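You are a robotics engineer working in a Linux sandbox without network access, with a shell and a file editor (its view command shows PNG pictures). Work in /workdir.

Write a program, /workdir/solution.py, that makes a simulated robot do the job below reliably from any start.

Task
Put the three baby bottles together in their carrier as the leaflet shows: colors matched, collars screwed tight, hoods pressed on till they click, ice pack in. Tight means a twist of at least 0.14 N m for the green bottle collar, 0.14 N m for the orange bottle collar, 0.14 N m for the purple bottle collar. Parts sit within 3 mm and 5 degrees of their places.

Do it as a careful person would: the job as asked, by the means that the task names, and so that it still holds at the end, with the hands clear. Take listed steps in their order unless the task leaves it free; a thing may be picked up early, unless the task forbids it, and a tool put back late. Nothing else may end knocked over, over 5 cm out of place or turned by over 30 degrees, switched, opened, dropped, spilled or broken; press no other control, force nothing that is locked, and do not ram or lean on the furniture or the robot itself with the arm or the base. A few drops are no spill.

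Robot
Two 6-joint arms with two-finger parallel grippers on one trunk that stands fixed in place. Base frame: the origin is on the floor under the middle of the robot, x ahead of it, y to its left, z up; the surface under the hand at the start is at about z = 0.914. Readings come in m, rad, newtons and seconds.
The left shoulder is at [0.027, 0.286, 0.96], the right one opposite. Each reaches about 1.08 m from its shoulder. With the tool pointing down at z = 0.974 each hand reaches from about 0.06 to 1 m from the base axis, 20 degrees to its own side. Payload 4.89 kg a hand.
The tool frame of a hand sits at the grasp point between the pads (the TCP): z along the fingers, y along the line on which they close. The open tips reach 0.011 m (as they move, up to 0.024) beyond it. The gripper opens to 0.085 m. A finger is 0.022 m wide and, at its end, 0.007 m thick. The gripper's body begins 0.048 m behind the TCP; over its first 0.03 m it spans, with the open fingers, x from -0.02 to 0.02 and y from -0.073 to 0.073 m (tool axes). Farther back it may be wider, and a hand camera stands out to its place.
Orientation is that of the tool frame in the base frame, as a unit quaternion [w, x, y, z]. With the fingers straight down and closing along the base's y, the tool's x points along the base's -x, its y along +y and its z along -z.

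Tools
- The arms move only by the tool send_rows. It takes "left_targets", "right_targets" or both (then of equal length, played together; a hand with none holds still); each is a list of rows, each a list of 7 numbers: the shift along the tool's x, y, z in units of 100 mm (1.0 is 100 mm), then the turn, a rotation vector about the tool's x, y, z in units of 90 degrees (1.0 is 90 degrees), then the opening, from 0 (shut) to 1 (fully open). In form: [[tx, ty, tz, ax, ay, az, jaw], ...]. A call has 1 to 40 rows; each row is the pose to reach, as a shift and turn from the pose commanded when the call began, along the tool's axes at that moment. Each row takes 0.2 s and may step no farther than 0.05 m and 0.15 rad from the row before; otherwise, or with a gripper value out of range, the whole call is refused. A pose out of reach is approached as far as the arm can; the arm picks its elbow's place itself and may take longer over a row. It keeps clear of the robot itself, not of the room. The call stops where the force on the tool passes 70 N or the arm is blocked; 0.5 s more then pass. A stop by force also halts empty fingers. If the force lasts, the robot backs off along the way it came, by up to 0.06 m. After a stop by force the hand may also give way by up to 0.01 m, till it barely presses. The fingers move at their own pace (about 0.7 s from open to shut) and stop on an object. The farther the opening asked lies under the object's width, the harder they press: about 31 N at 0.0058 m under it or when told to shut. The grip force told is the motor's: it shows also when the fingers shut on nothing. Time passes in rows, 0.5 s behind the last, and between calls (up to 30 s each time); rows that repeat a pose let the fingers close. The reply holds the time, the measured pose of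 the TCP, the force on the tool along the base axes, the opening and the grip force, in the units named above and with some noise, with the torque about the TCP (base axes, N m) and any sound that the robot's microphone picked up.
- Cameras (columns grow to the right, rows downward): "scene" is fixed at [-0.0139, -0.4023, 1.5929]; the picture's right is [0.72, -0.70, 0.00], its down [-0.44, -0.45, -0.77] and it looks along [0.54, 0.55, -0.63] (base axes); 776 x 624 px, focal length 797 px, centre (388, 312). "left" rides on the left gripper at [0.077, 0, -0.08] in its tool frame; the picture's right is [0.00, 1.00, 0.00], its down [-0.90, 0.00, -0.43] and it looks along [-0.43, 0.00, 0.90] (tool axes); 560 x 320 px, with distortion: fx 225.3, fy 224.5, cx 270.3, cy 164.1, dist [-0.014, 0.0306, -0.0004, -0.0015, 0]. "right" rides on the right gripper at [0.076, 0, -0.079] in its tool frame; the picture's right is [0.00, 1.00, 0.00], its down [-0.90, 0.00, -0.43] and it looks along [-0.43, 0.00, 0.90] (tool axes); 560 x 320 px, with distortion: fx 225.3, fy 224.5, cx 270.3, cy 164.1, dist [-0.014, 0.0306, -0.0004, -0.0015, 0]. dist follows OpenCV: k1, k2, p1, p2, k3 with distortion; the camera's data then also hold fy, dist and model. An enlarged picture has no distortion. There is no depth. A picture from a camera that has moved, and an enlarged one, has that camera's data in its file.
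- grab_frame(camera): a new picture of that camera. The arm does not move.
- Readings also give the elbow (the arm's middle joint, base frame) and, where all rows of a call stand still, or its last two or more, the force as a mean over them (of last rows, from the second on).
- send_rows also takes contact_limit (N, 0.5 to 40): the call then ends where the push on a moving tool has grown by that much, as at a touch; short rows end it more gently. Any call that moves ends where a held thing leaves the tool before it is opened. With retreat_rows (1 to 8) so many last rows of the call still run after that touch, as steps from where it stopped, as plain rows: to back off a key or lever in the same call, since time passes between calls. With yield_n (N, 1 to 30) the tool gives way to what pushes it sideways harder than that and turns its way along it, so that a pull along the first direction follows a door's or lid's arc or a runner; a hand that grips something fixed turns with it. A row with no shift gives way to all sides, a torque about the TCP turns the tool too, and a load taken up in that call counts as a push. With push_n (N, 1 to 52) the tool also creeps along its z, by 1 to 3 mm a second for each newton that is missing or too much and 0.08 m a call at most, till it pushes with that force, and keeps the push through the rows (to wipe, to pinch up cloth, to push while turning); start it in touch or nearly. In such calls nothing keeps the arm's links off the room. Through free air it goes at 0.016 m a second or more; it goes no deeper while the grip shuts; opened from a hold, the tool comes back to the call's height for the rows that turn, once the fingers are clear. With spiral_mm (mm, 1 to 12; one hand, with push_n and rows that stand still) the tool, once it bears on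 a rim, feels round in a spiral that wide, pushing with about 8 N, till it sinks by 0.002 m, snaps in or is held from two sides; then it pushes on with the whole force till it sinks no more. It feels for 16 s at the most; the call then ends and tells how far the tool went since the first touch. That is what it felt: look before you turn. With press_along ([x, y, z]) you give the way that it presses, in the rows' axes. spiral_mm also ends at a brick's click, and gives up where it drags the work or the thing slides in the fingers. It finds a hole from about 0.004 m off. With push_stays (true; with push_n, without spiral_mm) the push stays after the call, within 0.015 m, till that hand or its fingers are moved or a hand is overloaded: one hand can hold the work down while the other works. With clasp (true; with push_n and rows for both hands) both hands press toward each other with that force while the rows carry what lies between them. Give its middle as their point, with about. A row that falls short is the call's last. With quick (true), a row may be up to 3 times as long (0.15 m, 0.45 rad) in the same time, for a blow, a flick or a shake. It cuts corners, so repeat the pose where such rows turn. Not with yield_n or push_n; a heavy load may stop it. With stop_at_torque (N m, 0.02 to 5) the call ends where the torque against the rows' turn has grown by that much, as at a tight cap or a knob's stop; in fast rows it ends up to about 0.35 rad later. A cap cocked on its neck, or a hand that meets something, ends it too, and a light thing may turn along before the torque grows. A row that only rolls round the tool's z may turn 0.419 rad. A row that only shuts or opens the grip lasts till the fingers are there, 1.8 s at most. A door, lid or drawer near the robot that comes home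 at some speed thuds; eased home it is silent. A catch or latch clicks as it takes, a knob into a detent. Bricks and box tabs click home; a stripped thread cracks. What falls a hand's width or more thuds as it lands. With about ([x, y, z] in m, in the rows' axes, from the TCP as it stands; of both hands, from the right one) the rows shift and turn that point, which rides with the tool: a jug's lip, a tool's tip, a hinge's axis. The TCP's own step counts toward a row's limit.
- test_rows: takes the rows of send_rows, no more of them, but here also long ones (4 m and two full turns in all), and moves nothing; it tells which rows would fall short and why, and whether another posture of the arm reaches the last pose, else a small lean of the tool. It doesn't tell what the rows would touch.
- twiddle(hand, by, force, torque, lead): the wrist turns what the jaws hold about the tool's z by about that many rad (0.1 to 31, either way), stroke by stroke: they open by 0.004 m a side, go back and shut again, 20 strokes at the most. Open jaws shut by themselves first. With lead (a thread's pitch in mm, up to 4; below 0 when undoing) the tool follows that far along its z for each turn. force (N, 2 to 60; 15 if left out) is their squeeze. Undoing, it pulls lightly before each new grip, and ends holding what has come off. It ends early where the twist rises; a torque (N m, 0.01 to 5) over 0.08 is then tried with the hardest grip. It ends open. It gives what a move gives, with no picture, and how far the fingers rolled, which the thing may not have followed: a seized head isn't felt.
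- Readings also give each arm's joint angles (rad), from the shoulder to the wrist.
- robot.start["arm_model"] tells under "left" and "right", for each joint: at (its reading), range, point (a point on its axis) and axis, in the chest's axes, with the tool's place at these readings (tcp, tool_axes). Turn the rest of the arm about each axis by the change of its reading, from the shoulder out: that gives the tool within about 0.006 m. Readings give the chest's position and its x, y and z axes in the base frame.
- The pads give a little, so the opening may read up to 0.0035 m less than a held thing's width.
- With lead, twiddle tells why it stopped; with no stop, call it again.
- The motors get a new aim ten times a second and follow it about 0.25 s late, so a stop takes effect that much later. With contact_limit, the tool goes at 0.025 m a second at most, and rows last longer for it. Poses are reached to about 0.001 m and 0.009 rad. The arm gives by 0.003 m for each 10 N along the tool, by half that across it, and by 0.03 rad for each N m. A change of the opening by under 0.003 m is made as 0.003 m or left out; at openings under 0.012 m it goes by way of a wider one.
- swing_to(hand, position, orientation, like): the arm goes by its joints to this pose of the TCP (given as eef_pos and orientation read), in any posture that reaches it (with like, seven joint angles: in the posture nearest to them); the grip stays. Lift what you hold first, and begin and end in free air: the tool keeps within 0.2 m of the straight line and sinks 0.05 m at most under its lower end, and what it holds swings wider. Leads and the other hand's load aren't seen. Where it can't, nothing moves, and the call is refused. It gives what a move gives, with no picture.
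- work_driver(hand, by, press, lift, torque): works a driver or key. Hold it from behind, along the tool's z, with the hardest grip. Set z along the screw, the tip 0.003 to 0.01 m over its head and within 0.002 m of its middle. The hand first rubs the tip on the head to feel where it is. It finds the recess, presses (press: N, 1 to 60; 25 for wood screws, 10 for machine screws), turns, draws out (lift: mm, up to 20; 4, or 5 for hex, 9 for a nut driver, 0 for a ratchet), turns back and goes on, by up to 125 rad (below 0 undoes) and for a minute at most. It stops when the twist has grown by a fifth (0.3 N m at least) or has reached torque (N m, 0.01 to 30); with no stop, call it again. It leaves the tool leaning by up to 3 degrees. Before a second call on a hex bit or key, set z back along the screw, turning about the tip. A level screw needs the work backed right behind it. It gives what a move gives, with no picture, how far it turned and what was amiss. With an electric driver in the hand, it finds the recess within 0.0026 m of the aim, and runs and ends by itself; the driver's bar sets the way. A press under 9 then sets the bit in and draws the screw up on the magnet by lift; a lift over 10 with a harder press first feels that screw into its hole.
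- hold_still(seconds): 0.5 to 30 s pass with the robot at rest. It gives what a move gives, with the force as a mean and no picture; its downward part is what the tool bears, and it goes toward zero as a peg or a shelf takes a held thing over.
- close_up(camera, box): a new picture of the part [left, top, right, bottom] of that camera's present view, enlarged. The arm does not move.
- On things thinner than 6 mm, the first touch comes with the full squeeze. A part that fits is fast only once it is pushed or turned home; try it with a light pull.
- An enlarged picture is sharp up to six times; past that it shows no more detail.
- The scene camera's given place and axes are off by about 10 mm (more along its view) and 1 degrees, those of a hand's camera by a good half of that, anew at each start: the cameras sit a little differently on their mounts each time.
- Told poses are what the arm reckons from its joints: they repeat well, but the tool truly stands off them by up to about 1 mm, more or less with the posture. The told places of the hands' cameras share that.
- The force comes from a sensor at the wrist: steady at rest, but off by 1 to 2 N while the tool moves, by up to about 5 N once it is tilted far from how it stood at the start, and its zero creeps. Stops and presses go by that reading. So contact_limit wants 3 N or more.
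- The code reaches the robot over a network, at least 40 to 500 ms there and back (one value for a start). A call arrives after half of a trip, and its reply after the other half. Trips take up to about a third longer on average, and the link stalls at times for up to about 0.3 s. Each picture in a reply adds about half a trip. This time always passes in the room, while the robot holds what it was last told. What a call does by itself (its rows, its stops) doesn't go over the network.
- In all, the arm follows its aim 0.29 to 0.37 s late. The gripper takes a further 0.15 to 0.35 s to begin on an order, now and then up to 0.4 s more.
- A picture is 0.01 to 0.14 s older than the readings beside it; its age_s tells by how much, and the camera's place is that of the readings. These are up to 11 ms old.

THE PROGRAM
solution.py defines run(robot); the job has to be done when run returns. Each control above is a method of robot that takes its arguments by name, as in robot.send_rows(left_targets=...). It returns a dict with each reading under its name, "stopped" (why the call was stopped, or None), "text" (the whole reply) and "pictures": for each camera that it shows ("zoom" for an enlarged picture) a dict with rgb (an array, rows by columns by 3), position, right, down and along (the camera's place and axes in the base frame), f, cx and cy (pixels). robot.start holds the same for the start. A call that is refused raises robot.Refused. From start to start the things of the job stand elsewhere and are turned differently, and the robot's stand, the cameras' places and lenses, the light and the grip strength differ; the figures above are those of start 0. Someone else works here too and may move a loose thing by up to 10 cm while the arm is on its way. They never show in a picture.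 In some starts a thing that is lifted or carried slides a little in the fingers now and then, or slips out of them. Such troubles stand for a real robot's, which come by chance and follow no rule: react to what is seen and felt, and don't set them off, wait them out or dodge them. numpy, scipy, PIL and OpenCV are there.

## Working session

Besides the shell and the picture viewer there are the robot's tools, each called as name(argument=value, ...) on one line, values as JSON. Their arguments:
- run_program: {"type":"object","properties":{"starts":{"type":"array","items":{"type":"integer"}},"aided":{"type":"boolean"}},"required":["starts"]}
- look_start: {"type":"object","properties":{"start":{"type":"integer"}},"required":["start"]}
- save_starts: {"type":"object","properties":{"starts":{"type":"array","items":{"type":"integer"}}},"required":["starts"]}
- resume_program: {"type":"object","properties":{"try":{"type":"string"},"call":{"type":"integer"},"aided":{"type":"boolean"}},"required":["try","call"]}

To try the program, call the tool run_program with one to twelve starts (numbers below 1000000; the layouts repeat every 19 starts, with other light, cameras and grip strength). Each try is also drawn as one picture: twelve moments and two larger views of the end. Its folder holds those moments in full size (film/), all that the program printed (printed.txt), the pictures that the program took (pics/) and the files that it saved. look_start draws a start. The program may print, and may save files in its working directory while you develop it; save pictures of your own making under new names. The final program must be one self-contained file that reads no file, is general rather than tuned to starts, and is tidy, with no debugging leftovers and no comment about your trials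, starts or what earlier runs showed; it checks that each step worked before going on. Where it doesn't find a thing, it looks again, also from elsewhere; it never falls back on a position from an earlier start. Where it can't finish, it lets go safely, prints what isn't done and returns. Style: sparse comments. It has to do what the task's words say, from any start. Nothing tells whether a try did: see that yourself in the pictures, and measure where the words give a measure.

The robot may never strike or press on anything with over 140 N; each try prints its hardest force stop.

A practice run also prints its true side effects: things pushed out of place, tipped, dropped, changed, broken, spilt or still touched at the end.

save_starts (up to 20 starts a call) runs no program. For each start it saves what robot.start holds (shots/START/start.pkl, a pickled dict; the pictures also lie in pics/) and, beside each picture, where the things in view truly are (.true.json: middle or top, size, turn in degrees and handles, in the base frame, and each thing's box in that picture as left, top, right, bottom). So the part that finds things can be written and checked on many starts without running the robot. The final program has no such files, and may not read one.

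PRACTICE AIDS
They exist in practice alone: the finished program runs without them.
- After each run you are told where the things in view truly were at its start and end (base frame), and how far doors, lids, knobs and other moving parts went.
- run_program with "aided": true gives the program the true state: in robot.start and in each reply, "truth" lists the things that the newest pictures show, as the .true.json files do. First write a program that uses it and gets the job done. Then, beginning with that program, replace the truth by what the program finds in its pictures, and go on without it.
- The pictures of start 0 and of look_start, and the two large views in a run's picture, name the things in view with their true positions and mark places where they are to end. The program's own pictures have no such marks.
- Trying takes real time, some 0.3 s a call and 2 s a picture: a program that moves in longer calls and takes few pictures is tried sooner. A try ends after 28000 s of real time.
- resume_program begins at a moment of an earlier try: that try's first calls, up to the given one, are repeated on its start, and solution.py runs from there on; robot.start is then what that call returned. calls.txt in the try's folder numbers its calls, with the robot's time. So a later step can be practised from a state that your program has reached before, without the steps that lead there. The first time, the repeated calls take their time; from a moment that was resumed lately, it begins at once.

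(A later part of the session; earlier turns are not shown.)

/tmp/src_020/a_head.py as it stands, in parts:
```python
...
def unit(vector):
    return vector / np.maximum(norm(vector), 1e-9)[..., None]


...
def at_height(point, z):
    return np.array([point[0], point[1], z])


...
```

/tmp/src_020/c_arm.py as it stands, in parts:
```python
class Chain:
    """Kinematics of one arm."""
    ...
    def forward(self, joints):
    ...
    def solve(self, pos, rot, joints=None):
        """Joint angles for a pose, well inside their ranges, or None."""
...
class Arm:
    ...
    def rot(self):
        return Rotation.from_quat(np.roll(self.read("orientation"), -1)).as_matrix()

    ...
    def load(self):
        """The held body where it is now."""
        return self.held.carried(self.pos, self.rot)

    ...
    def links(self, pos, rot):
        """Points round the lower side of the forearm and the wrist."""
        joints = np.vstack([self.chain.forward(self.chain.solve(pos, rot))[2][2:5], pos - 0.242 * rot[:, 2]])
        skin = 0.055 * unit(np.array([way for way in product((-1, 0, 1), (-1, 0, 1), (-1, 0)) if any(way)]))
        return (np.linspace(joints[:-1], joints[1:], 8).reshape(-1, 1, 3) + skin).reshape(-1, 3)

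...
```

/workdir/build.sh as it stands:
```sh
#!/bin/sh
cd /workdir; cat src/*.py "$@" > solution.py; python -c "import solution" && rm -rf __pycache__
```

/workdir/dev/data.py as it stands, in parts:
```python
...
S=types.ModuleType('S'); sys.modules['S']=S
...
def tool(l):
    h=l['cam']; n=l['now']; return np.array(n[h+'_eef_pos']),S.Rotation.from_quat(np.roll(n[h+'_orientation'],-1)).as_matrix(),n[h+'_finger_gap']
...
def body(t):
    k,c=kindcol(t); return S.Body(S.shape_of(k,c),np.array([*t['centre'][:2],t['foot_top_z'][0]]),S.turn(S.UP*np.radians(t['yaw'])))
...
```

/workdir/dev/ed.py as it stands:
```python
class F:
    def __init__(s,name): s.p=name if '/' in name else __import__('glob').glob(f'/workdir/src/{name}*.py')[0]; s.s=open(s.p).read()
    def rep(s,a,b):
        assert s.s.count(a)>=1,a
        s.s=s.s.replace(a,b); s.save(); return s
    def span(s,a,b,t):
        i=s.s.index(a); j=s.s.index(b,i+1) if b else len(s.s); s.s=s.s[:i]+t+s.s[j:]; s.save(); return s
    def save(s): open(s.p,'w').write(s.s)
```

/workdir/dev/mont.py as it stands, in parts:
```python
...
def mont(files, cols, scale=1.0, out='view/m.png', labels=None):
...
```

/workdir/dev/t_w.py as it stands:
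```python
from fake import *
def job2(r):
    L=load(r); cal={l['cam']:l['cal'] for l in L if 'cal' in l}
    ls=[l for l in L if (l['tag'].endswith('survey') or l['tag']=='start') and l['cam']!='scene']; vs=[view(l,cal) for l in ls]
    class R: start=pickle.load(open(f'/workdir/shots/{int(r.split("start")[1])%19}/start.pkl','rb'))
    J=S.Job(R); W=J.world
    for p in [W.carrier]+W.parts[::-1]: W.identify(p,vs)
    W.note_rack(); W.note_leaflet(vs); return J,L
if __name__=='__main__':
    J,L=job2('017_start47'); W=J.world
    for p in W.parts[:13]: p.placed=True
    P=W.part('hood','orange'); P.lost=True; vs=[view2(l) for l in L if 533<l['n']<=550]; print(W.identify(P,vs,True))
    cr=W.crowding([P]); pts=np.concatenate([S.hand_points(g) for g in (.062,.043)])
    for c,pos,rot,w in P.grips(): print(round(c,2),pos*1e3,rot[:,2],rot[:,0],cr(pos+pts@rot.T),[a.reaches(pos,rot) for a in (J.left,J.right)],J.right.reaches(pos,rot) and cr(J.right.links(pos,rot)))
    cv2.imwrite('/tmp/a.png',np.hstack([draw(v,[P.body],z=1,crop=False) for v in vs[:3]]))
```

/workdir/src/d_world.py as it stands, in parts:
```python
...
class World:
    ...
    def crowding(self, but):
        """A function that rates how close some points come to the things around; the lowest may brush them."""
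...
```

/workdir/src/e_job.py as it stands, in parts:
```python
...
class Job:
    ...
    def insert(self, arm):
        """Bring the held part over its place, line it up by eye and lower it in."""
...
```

```bash
cd /workdir; for d in runs/01[3-7]* runs/020*; do n=$(grep -c -i -E "not in the hand|left the (tool|hand|fingers)|thud" $d/trace.txt 2>/dev/null); [ "$n" != 0 ] && [ -n "$n" ] && { echo "== $d"; grep -i -E "not in the hand|left the (tool|hand|fingers)|thud" $d/trace.txt | sed 's/  */ /g' | cut -c1-200 | head -4; }; done; ls runs/020_start66 runs/020_start66/film | head -40; sed -n '/#5[5-9][0-9] /p;/#6[0-3][0-9] /p' runs/020_start66/trace.txt | sed 's/  */ /g' | cut -c1-190
```

```text
== runs/017_start38
 500.1 #316 ! send_rows rows<go<move stopped in row 8 (right hand): the held thing left the tool; the commanded pose is now the measured one ['heard: thud']
== runs/017_start47
 886.0 #533 ! send_rows rows<go<move stopped in row 8 (right hand): the held thing left the tool; the commanded pose is now the measured one ['heard: thud']
== runs/020_start66
 861.3 #497 ! send_rows rows<go<move stopped in row 6 (left hand): the held thing left the tool; the commanded pose is now the measured one ['heard: thud']
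runs/020_start66:
calls.txt
film
film.png
log.pkl
pics
printed.txt
solution.py
trace.txt

runs/020_start66/film:
00_0s.png
01_49s.png
02_87s.png
03_145s.png
04_205s.png
05_318s.png
06_439s.png
07_642s.png
08_751s.png
09_929s.png
10_1085s.png
11_1278s.png
 953.6 #551 follow green hood shift 2.0 0.88 err [-1. -2.3 0.9] true tilt 110
 960.5 #556 follow green hood shift 1.1 0.55 err [-1.4 -3.2 0.9] true tilt 110
 963.2 #557 take green hood left gap 0.0412 14.0 yaw -2.08 lean 7
 966.6 #560 measure_hold [ 4.8 0.3 10.6] pitch 105.0 0.63 err [-1.6 -3.1 1. ] true tilt 109
 976.9 #567 measure_hold [ 6.2 -1.7 10.6] pitch 105.0 0.66 err [ 2.3 -1.5 -0.2] true tilt 88
 981.0 #569 lower short -0.3 yaw 0.36 F [-0.2 -0.4 1.2]
 984.6 #571 set_down [ 649.1 361.7 1015.2] lean 15
1005.1 #586 identify green hood True [631.1 360.1 934.9] tilt 112 score 0.87 err [ 0.1 -1.9 0.9] true tilt 110
1010.8 #588 follow green hood shift 0.0 0.87 err [ 0.1 -1.9 0.9] true tilt 110
1017.6 #592 follow green hood shift 0.0 0.87 err [ 0.1 -1.9 0.9] true tilt 110
1019.9 #593 take green hood left gap 0.0412 15.5 yaw 0.02 lean 42
1023.3 #596 measure_hold [ 2.9 -1.9 6.7] pitch 70.0 0.51 err [ 2.9 -2.1 2. ] true tilt 110
1035.1 #603 measure_hold [7.1 1.9 6.7] pitch 70.0 0.53 err [ 0.1 -1.5 0.7] true tilt 6
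1040.1 #605 ! send_rows rows<go<feel stopped in row 10 (left hand): the arm was blocked (forearm on something outside); the commanded pose is now the measured one ['the left forearm leant on
1040.1 #605 lower short 12.5 yaw 2.98 F [-1.9 1.8 1.8]
1043.7 #607 set_down [ 634.2 367.8 1019.8] lean 61
1070.8 #625 identify green hood True [636.1 358.1 937.2] tilt 0 score 0.85 err [ 0.1 -1.9 0.1] true tilt 0
1075.7 #628 follow green hood shift 0.8 0.84 err [ 0.9 -1.9 0.1] true tilt 0
1082.8 #633 follow green hood shift 0.3 0.66 err [ 1.1 -1.9 0.1] true tilt 0
1085.3 #634 take green hood left gap 0.0416 17.4 yaw -0.01 lean 0
1088.7 #637 measure_hold [-0.2 -1.8 2.7] pitch 0.0 0.59 err [ 1.5 -2.2 -0.3] true tilt 0
1090.8 #639 measure_hold [-0.6 -1.6 2.7] pitch -0.0 0.66 err [ 1.2 -2.2 -0.2] true tilt 0
```

```bash
cd /workdir; grep -h -i "leant\|blocked" runs/*/trace.txt | sed 's/  */ /g; s/; the commanded pose is now the measured one//' | cut -c1-260 | head -20; grep -l -i "leant\|blocked" runs/*/trace.txt; sed -n '/#49[0-9] /p;/#5[0-4][0-9] /p' runs/020_start66/trace.txt | sed 's/  */ /g' | cut -c1-160; sed -n '603,606p' runs/020_start66/calls.txt | cut -c1-300
cat > /tmp/t5.py <<'E'
import sys; sys.path.insert(0,'/workdir/dev')
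from t_w import *
J,L=job2('020_start66'); W=J.world
l=[l for l in L if l['n']==603][0]; n=l['now']; p,R,_=tool(l)
q=np.array(n['left_joint angles'])[S.Chain.USED]; print(q, n['left_elbow'],p,R[:,2])
pos=p-0.06*S.UP; q2=J.left.chain.solve(pos,R,q); print(q2, J.left.chain.solve(pos,R)); print(J.left.chain.forward(q2)[2])
print(W.rack[0].min(0),W.rack[0].max(0),W.carrier.body.pos)
ls=[x for x in L if 603<=x['n']<=625]
mont([bgr(x) for x in ls]+[cv2.resize(bgr(L[2]),(400,320))],3,0.8,out='/tmp/a.png')
E
python /tmp/t5.py
```

```text
 352.7 #233 ! send_rows rows<go<feel stopped in row 6 (left hand): the arm was blocked (forearm on something outside) ['the left forearm leant on something, up to 31 N']
 354.2 #234 ! send_rows rows<grip<release None ['the left forearm leant on something, up to 6 N']
1578.6 #1003 ! send_rows rows<go<feel stopped in row 7 (left hand): the arm was blocked (forearm on something outside) ['the left forearm leant on something, up to 74 N']
1040.1 #605 ! send_rows rows<go<feel stopped in row 10 (left hand): the arm was blocked (forearm on something outside) ['the left forearm leant on something, up to 72 N']
runs/016_start21/trace.txt
runs/019_start55/trace.txt
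runs/020_start66/trace.txt
 853.2 #492 follow green hood shift 0.1 0.67 err [ 1.8 -2.2 0.1] true tilt 0
 855.7 #493 take green hood left gap 0.042 20.1 yaw 0.00 lean 1
 859.1 #496 measure_hold [-0.5 -1. 2.6] pitch 0.0 0.68 err [ 1.4 -1. -0.4] true tilt 0
 861.3 #497 ! send_rows rows<go<move stopped in row 6 (left hand): the held thing left the tool; the commanded pose is now the measured one ['heard: thud']
 888.4 #512 identify green hood True [669.8 179. 934.9] tilt 112 score 0.76 err [ 1.8 -0. -0.1] true tilt 112
 901.1 #517 follow green hood shift 1.7 0.70 err [ 1.7 -1.7 -0.1] true tilt 112
 905.5 #520 follow green hood shift 1.6 0.64 err [ 2.8 -2.5 -0.1] true tilt 112
 907.4 #521 take green hood left gap 0.0552 9.8 yaw 0.00 lean 0
 911.4 #524 measure_hold [-3.5 1.7 13.3] pitch -124.4 0.74 err [ 2.2 -2.2 0.6] true tilt 110
 917.3 #528 measure_hold [-3.2 1.8 13.3] pitch -124.4 0.63 err [ 1.6 -1.8 0.1] true tilt 110
 921.4 #530 lower short -0.3 yaw 0.47 F [ 0.1 -0.2 1.4]
 925.2 #532 set_down [ 636.8 357.2 1018.3] lean 0
 946.7 #548 identify green hood True [637.5 360. 934.9] tilt 112 score 0.86 err [ 0.5 -1. 0.9] true tilt 110
603 1035.2 s grab_frame
604 1036.8 s send_rows
605 1040.1 s send_rows
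606 1041.7 s send_rows
[-0.47  0.17  2.36  3.32  0.74  2.51] [0.1279, 0.4468, 1.3791] [0.63 0.36 1.01] [ 0.76 -0.44 -0.48]
[-0.47  0.35  2.39  3.53  0.74  2.51] [-0.47  0.35  2.39  3.53  0.74  2.51]
[[0.06 0.42 0.96]
 [0.12 0.3  0.96]
 [0.19 0.48 1.36]
 [0.33 0.55 1.  ]
 [0.39 0.44 1.  ]
 [0.53 0.42 1.02]]
[0.58 0.45 0.91] [0.76 0.59 1.01] [0.54 0.18 0.91]
```

View /workdir/runs/020_start66/film/10_1085s.png

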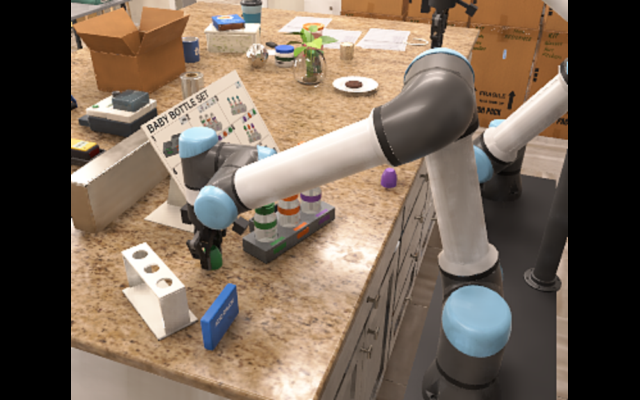

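```bash
cd /workdir; cat > /tmp/t5.py <<'E'
import sys; sys.path.insert(0,'/workdir/dev')
from t_w import *
np.set_printoptions(precision=3,suppress=True)
for r,n0,dz in (('020_start66',603,None),('019_start55',1001,None),('016_start21',231,None)):
    L=load(r)
    st=pickle.load(open(f'/workdir/shots/{int(r.split("start")[1])%19}/start.pkl','rb'))
    ch=S.Chain(st,'left')
    l=[l for l in L if l['n']<=n0+1 and l['cam']=='left'][-1]; n=l['now']; p,R,_=tool(l)
    q=np.array(n['left_joint angles'])[S.Chain.USED]
    tr=[x for x in open(f'/workdir/runs/{r}/trace.txt') if ' set_down ' in x and int(x.split('#')[1].split()[0])>n0][0]
    z=float(tr.split('[')[1].split(']')[0].split()[2])/1e3-.07
    pos=S.at_height(p,z); q2=ch.solve(pos,R,q); f=ch.forward(q2)
    print(r,l['n'],'tcp',pos,'z',R[:,2],'x',R[:,0],'q',q2); print(np.c_[f[2],f[3]][2:])
    T={t['name']:t for x in L if x['n']<=n0 for t in x['truth']}
    print([(k,t['centre']) for k,t in T.items() if t['centre'][0]<.55 and t['centre'][1]>.25])
print(st['arm_model']['left'])
E
python /tmp/t5.py
```

```text
020_start66 603 tcp [0.633 0.362 0.95 ] z [ 0.76  -0.44  -0.479] x [ 0.416 -0.238  0.878] q [-0.472  0.359  2.394  3.537  0.742  2.507]
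[[ 0.196  0.482  1.358 -0.455  0.891 -0.   ]
 [ 0.328  0.549  0.995  0.455 -0.891  0.   ]
 [ 0.386  0.436  0.995  0.631  0.322  0.706]
 [ 0.525  0.424  1.018 -0.76   0.44   0.479]]
[('green travel bottle', [0.549, 0.257, 0.975]), ('ice pack', [0.517, 0.531, 0.951]), ('green bottle collar', [0.549, 0.257, 1.03])]
019_start55 1001 tcp [0.606 0.242 0.963] z [ 0.611 -0.356 -0.708] x [ 0.612 -0.355  0.707] q [-0.109  0.156  2.32   3.153  1.138  2.662]
[[ 0.127  0.42   1.38  -0.108  0.994 -0.   ]
 [ 0.367  0.446  1.071  0.108 -0.994 -0.   ]
 [ 0.381  0.32   1.071  0.775  0.084  0.626]
 [ 0.519  0.293  1.063 -0.611  0.356  0.708]]
[('ice pack', [0.369, 0.496, 0.951])]
016_start21 231 tcp [0.523 0.362 0.949] z [ 0.829 -0.474 -0.297] x [ 0.257 -0.148  0.955] q [-0.734  0.46   2.749  3.997  0.435  2.407]
[[ 0.205  0.541  1.341 -0.67   0.743  0.   ]
 [ 0.185  0.523  0.95   0.67  -0.743 -0.   ]
 [ 0.27   0.429  0.95   0.524  0.472  0.709]
 [ 0.405  0.429  0.991 -0.829  0.474  0.297]]
[('ice pack', [0.416, 0.557, 0.951])]
{'at': [0.00279, -0.13596, 0.0, 1.468, 1.33204, 1.57045, 0.00314], 'range': [[-2.96706, 2.96706], [-1.65806, 1.95477], [0.0, 0.0], [0.03491, 2.86234], [-1.15192, 4.76475], [-2.96706, 2.96706], [-3.05433, 3.05433]], 'point': [[0.06, 0.42, 0.0], [0.0596, 0.282, 0.0], [0.0596, 0.282, 0.0], [0.0024, 0.4132, 0.4211], [0.3832, 0.4121, 0.5138], [0.3829, 0.2851, 0.5138], [0.4829, 0.2848, 0.4138]], 'axis': [[0.0, 0.0, -1.0], [0.0028, 1.0, 0.0], [0.0, 0.0, 0.0], [0.0028, 1.0, 0.0], [-0.0028, -1.0, 0.0], [1.0, -0.0028, -0.0001], [0.0001, 0.0004, 1.0]], 'slides': [False, False, False, False, False, False, False], 'tcp': [0.4829, 0.2847, 0.2717], 'tool_axes': [[-1.0, -0.0004, 0.0001], [-0.0004, 1.0, -0.0004], [-0.0001, -0.0004, -1.0]]}
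```

```bash
cd /workdir; cat > /tmp/e.py <<'E'
import sys; sys.path.insert(0,'/workdir/dev')
from ed import F
F('c_').span('''        """Points round the lower side of the forearm and the wrist."""''','''    def outward''','''        """Points round the lower side of the forearm and the wrist, whose housings jut out behind each joint."""
        joints = self.chain.forward(self.chain.solve(pos, rot))[2][2:5]
        joints = np.vstack([joints, pos - 0.242 * rot[:, 2], pos - 0.2 * rot[:, 2]])
        spine = np.linspace(joints[:-1] - 0.05 * unit(np.diff(joints, axis=0)), joints[1:], 8)
        skin = 0.055 * unit(np.array([way for way in product((-1, 0, 1), (-1, 0, 1), (-1, 0)) if any(way)]))
        return (spine.reshape(-1, 1, 3) + skin).reshape(-1, 3)

''')
E
python /tmp/e.py; cat > /tmp/t6.py <<'E'
import sys; sys.path.insert(0,'/workdir/dev')
from t_w import *
for r,n0,z in (('020_start66',603,.95),('019_start55',1001,.963)):
    J,L=job2(r); W=J.world
    for p in W.parts[:9]: p.placed=True
    l=[l for l in L if l['n']==n0][0]; p,R,_=tool(l); cr=W.crowding([])
    print(r,W.rack[0].min(0),W.rack[0].max(0),[(dz,cr(J.left.links(S.at_height(p,z+dz),R))) for dz in (-.025,-.0125,0,.01,.02,.04)])
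E
python /tmp/t6.py; cat dev/fake.py | head -60
```

```text
020_start66 [0.58 0.45 0.91] [0.76 0.59 1.01] [(-0.025, inf), (-0.0125, inf), (0, inf), (0.01, 0.0), (0.02, 0.0), (0.04, 0.0)]
019_start55 [0.46 0.47 0.91] [0.65 0.53 1.01] [(-0.025, 0.0), (-0.0125, 0.0), (0, 0.0), (0.01, 0.0), (0.02, 0.0), (0.04, 0.0)]
"""A kinematic stand-in for the robot, to catch plain coding errors: planner only."""
from data import *
import pickle
def job(r):
    L=load(r); C=cal(r,L); ls=[l for l in L if l['tag'] in('survey','start') and l['cam']!='scene'][:12]; vs=[view(l,C) for l in ls]
    class R: start=pickle.load(open(f'/workdir/shots/{r.split("start")[1]}/start.pkl','rb'))
    J=S.Job(R); W=J.world
    for p in [W.carrier]+W.parts[::-1]: W.identify(p,vs)
    W.note_rack(); W.note_leaflet(vs); return J
def pose(J,arm,pos,rot,gap):
    J.rig.now=dict(J.rig.now); J.rig.now.update({arm.side+'_eef_pos':pos,arm.side+'_orientation':np.roll(S.Rotation.from_matrix(rot).as_quat(),1),arm.side+'_finger_gap':gap})
if __name__=='__main__':
  for r in RUNS[:int(sys.argv[1])]:
    J=job(r); W=J.world; out=[]; t0=time.time()
    for p in W.parts:
        arm,g=next(((a,g) for a in J.arms_for(p,p.body.pos) if (g:=J.plan_grip(a,p))),(None,None))
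        if g is None: out.append(f'{p}:NONE'); continue
        pos,rot,o,w=g; pose(J,arm,pos,rot,w); arm.opening=w-.006; arm.part=p; arm.held=p.body.within(pos,rot); p.lost=True; seat=W.seat(p)
        way=J.plan_seat(arm,seat); p2,r2=arm.held.frame_for(way.carried(seat.pos,seat.rot)); p.placed=True
        out.append(f"{p.kind[0]}{arm.side[0]}{np.degrees(S.yaw_of(rot)):.0f}{'*' if rot[2,2]>-.999 else ''}/{np.degrees(S.wrap(S.yaw_of(r2)-S.yaw_of(J.facing()))):.0f}"); arm.held=None
    print(r,round(time.time()-t0),*out)
```

```bash
cd /workdir; cat >> /tmp/t6.py <<'E'
print(W.carrier.body.pos)
T={t['name']+str(np.round(t['centre'][1],1))*('vent' in t['name'] or 'nip' in t['name']):(x['n'],t) for x in L if x['n']<=1013 for t in x['truth']}
for k,(n,t) in T.items():
    if t['centre'][1]>.15: print(k,n,t['centre'],t['foot_top_z'],t['tilt'])
E
python /tmp/t6.py | tail -14; ls runs/019_start55/film
```

```text
020_start66 [0.58 0.45 0.91] [0.76 0.59 1.01] [(-0.025, inf), (-0.0125, inf), (0, inf), (0.01, 0.0), (0.02, 0.0), (0.04, 0.0)]
019_start55 [0.46 0.47 0.91] [0.65 0.53 1.01] [(-0.025, 0.0), (-0.0125, 0.0), (0, 0.0), (0.01, 0.0), (0.02, 0.0), (0.04, 0.0)]
[0.47 0.17 0.91]
bottle carrier 1013 [0.472, 0.175, 0.932] [0.914, 0.95] 0
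green travel bottle 1013 [0.44, 0.247, 0.975] [0.92, 1.03] 0
vent tube0.5 541 [0.5, 0.497, 1.124] [1.074, 1.173] 0
orange travel bottle 1013 [0.455, 0.172, 0.975] [0.92, 1.03] 0
ice pack 1013 [0.369, 0.496, 0.951] [0.914, 0.989] 0
orange bottle collar 1013 [0.619, 0.242, 0.924] [0.914, 0.935] 0
vent tube0.4 1013 [0.567, 0.359, 0.926] [0.894, 0.957] 81
vent tube0.2 1013 [0.456, 0.172, 0.994] [0.945, 1.044] 0
bottle nipple0.2 1013 [0.62, 0.243, 0.934] [0.909, 0.96] 165
00_0s.png
01_56s.png
02_130s.png
03_203s.png
04_316s.png
05_597s.png
06_736s.png
07_1008s.png
08_1245s.png
09_1534s.png
10_2092s.png
11_2260s.png
```

```bash
cd /workdir; cat > /tmp/e.py <<'E'
import sys; sys.path.insert(0,'/workdir/dev')
from ed import F
F('c_').rep('''whose housings jut out behind each joint''','''whose housings jut out past the joints''').rep('''pos - 0.242 * rot[:, 2], pos - 0.2 * rot[:, 2]])
        spine = np.linspace(joints[:-1] - 0.05 * unit(np.diff(joints, axis=0)), joints[1:], 8)
''','''pos - 0.242 * rot[:, 2], pos - 0.2 * rot[:, 2]])
        jut = 0.05 * unit(np.diff(joints, axis=0))
        spine = np.linspace(joints[:-1] - jut, joints[1:] + jut, 12)
''')
E
python /tmp/e.py; python /tmp/t6.py | head -2; python dev/fake.py 13 | cut -c1-170; ./build.sh dev/wrap.py
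```

```text
020_start66 [0.58 0.45 0.91] [0.76 0.59 1.01] [(-0.025, inf), (-0.0125, inf), (0, inf), (0.01, inf), (0.02, 0.0), (0.04, 0.0)]
019_start55 [0.46 0.47 0.91] [0.65 0.53 1.01] [(-0.025, inf), (-0.0125, 9.0), (0, 0.3), (0.01, 0.3), (0.02, 0.3), (0.04, 0.0)]
013_start3 0 bl-0/0 bl-0/-45 bl-0/-45 vl-0/0 vl-0/0 vl-0/0 nl-0/0 nr-0/0 nr-30/-0 cl-0/0 cr-0/0 cr30/0 hl-0/0 hr-0/0 hr-0/0 il59/-90
014_start0 0 bl-0/-0 bl-0/-60 bl-0/45 vl-0/-0 vl-0/-0 vl-0/-0 nr-0/-0 nr-0/-0 nr-0/-0 cr-0/-0 cr-0/-0 cr-0/-0 hr-0/-0 hr-0/-45 hr-0/-0 il88/90
014_start1 0 bl-0/0 bl-0/-45 bl-0/-45 vl-0/0 vl-0/0 vl-0/0 nr-0/0 nr-0/0 nr-0/0 cr-0/0 cr-0/0 cr-0/0 hr-0/0 hr-0/0 hr-0/0 il87/-90
014_start2 0 bl-0/0 bl-0/-45 bl-0/45 vl-0/0 vl-0/0 vl-0/0 nr-0/0 nr-15/-0 nr-0/0 cr-0/0 cr-0/0 cr-0/0 hr-0/0 hr-0/0 hr-0/0 il-99/90
014_start4 0 bl-0/0 bl-0/-45 bl-0/-45 vl-0/0 vl-0/0 vl-0/0 nr60/-0 nr-0/0 nr-0/0 cr-0/0 cr-0/0 cr-0/0 hr-0/0 hr-0/-45 hr-0/0 il-87/90
014_start5 0 bl-0/-0 bl-0/-45 bl-0/45 vl-0/-0 vl-0/-0 vl-0/-0 nr-0/-0 nr-0/-0 nr-0/-0 cr-0/-0 cr-30/-0 cr30/-0 hr-0/-0 hr-0/-0 hr-0/-0 il-74/90
014_start6 0 bl-0/0 bl-0/-45 bl-0/-60 vl-0/0 vl-0/0 vl-0/0 nl30/0 nr-0/0 nr-0/0 cl-0/0 cr30/0 cr-0/0 hl-0/0 hr-0/-45 hr-0/0 il87/-90
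014_start7 0 bl-0/-0 bl-0/45 bl-0/60 vl-0/-0 vl-0/-0 vl-0/-0 nl15/0 nr30/-0 nr-0/-0 cl-0/-0 cr-30/-0 cr-0/-0 hl-0/-0 hr-0/-0 hr-0/-45 il-69/90
014_start9 0 bl-0/0 bl-0/-45 bl-0/-45 vl-0/0 vl-0/0 vl-0/0 nl-0/0 nr-0/0 nr-0/0 cl-0/0 cr-0/0 cr-45/-0 hl-0/0 hr-0/0 hr-0/0 il-90/90
014_start12 0 bl-60/0 bl-0/-60 bl-0/-45 vl-0/0 vl-0/0 vl-0/0 nl-0/0 nr-0/0 nr-0/0 cl-0/0 cr-0/0 cr-0/0 hl-0/0 hr-0/0 hr-0/-45 il-78/90
014_start14 0 bl-0/0 bl-0/-45 bl-0/-45 vl-0/0 vl-0/0 vl-0/0 nr-0/0 nr-0/0 nr-0/0 cr-15/-0 cr-0/0 cr-15/-0 hr-0/0 hr-0/-45 hr-0/-45 il-87/90
014_start15 0 bl-0/0 bl-0/-45 bl-0/-45 vl-0/0 vl-0/0 vl-0/0 nr-0/0 nr-0/0 nr-0/0 cr-0/0 cr-0/0 cr-45/-0 hr-0/0 hr-0/0 hr-0/0 il-87/90
014_start18 0 bl-0/-0 bl-0/-45 bl30/-45 vl-0/-0 vl-0/-0 vl-0/-0 nr-0/-0 nr-0/-0 nr-0/-0 cr-0/-0 cr-0/-0 cr-0/-0 hr-0/-0 hr-0/-0 hr-0/-0 il-75/90
```

```bash
cd /workdir; sed -i 's/skin = 0.055 \* unit/skin = 0.062 * unit/' src/c_arm.py; python /tmp/t6.py | head -2; ./build.sh dev/wrap.py
```

```text
020_start66 [0.58 0.45 0.91] [0.76 0.59 1.01] [(-0.025, inf), (-0.0125, inf), (0, inf), (0.01, inf), (0.02, inf), (0.04, 0.0)]
019_start55 [0.46 0.47 0.91] [0.65 0.53 1.01] [(-0.025, inf), (-0.0125, inf), (0, 9.0), (0.01, 0.8), (0.02, 0.8), (0.04, 0.0)]
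```

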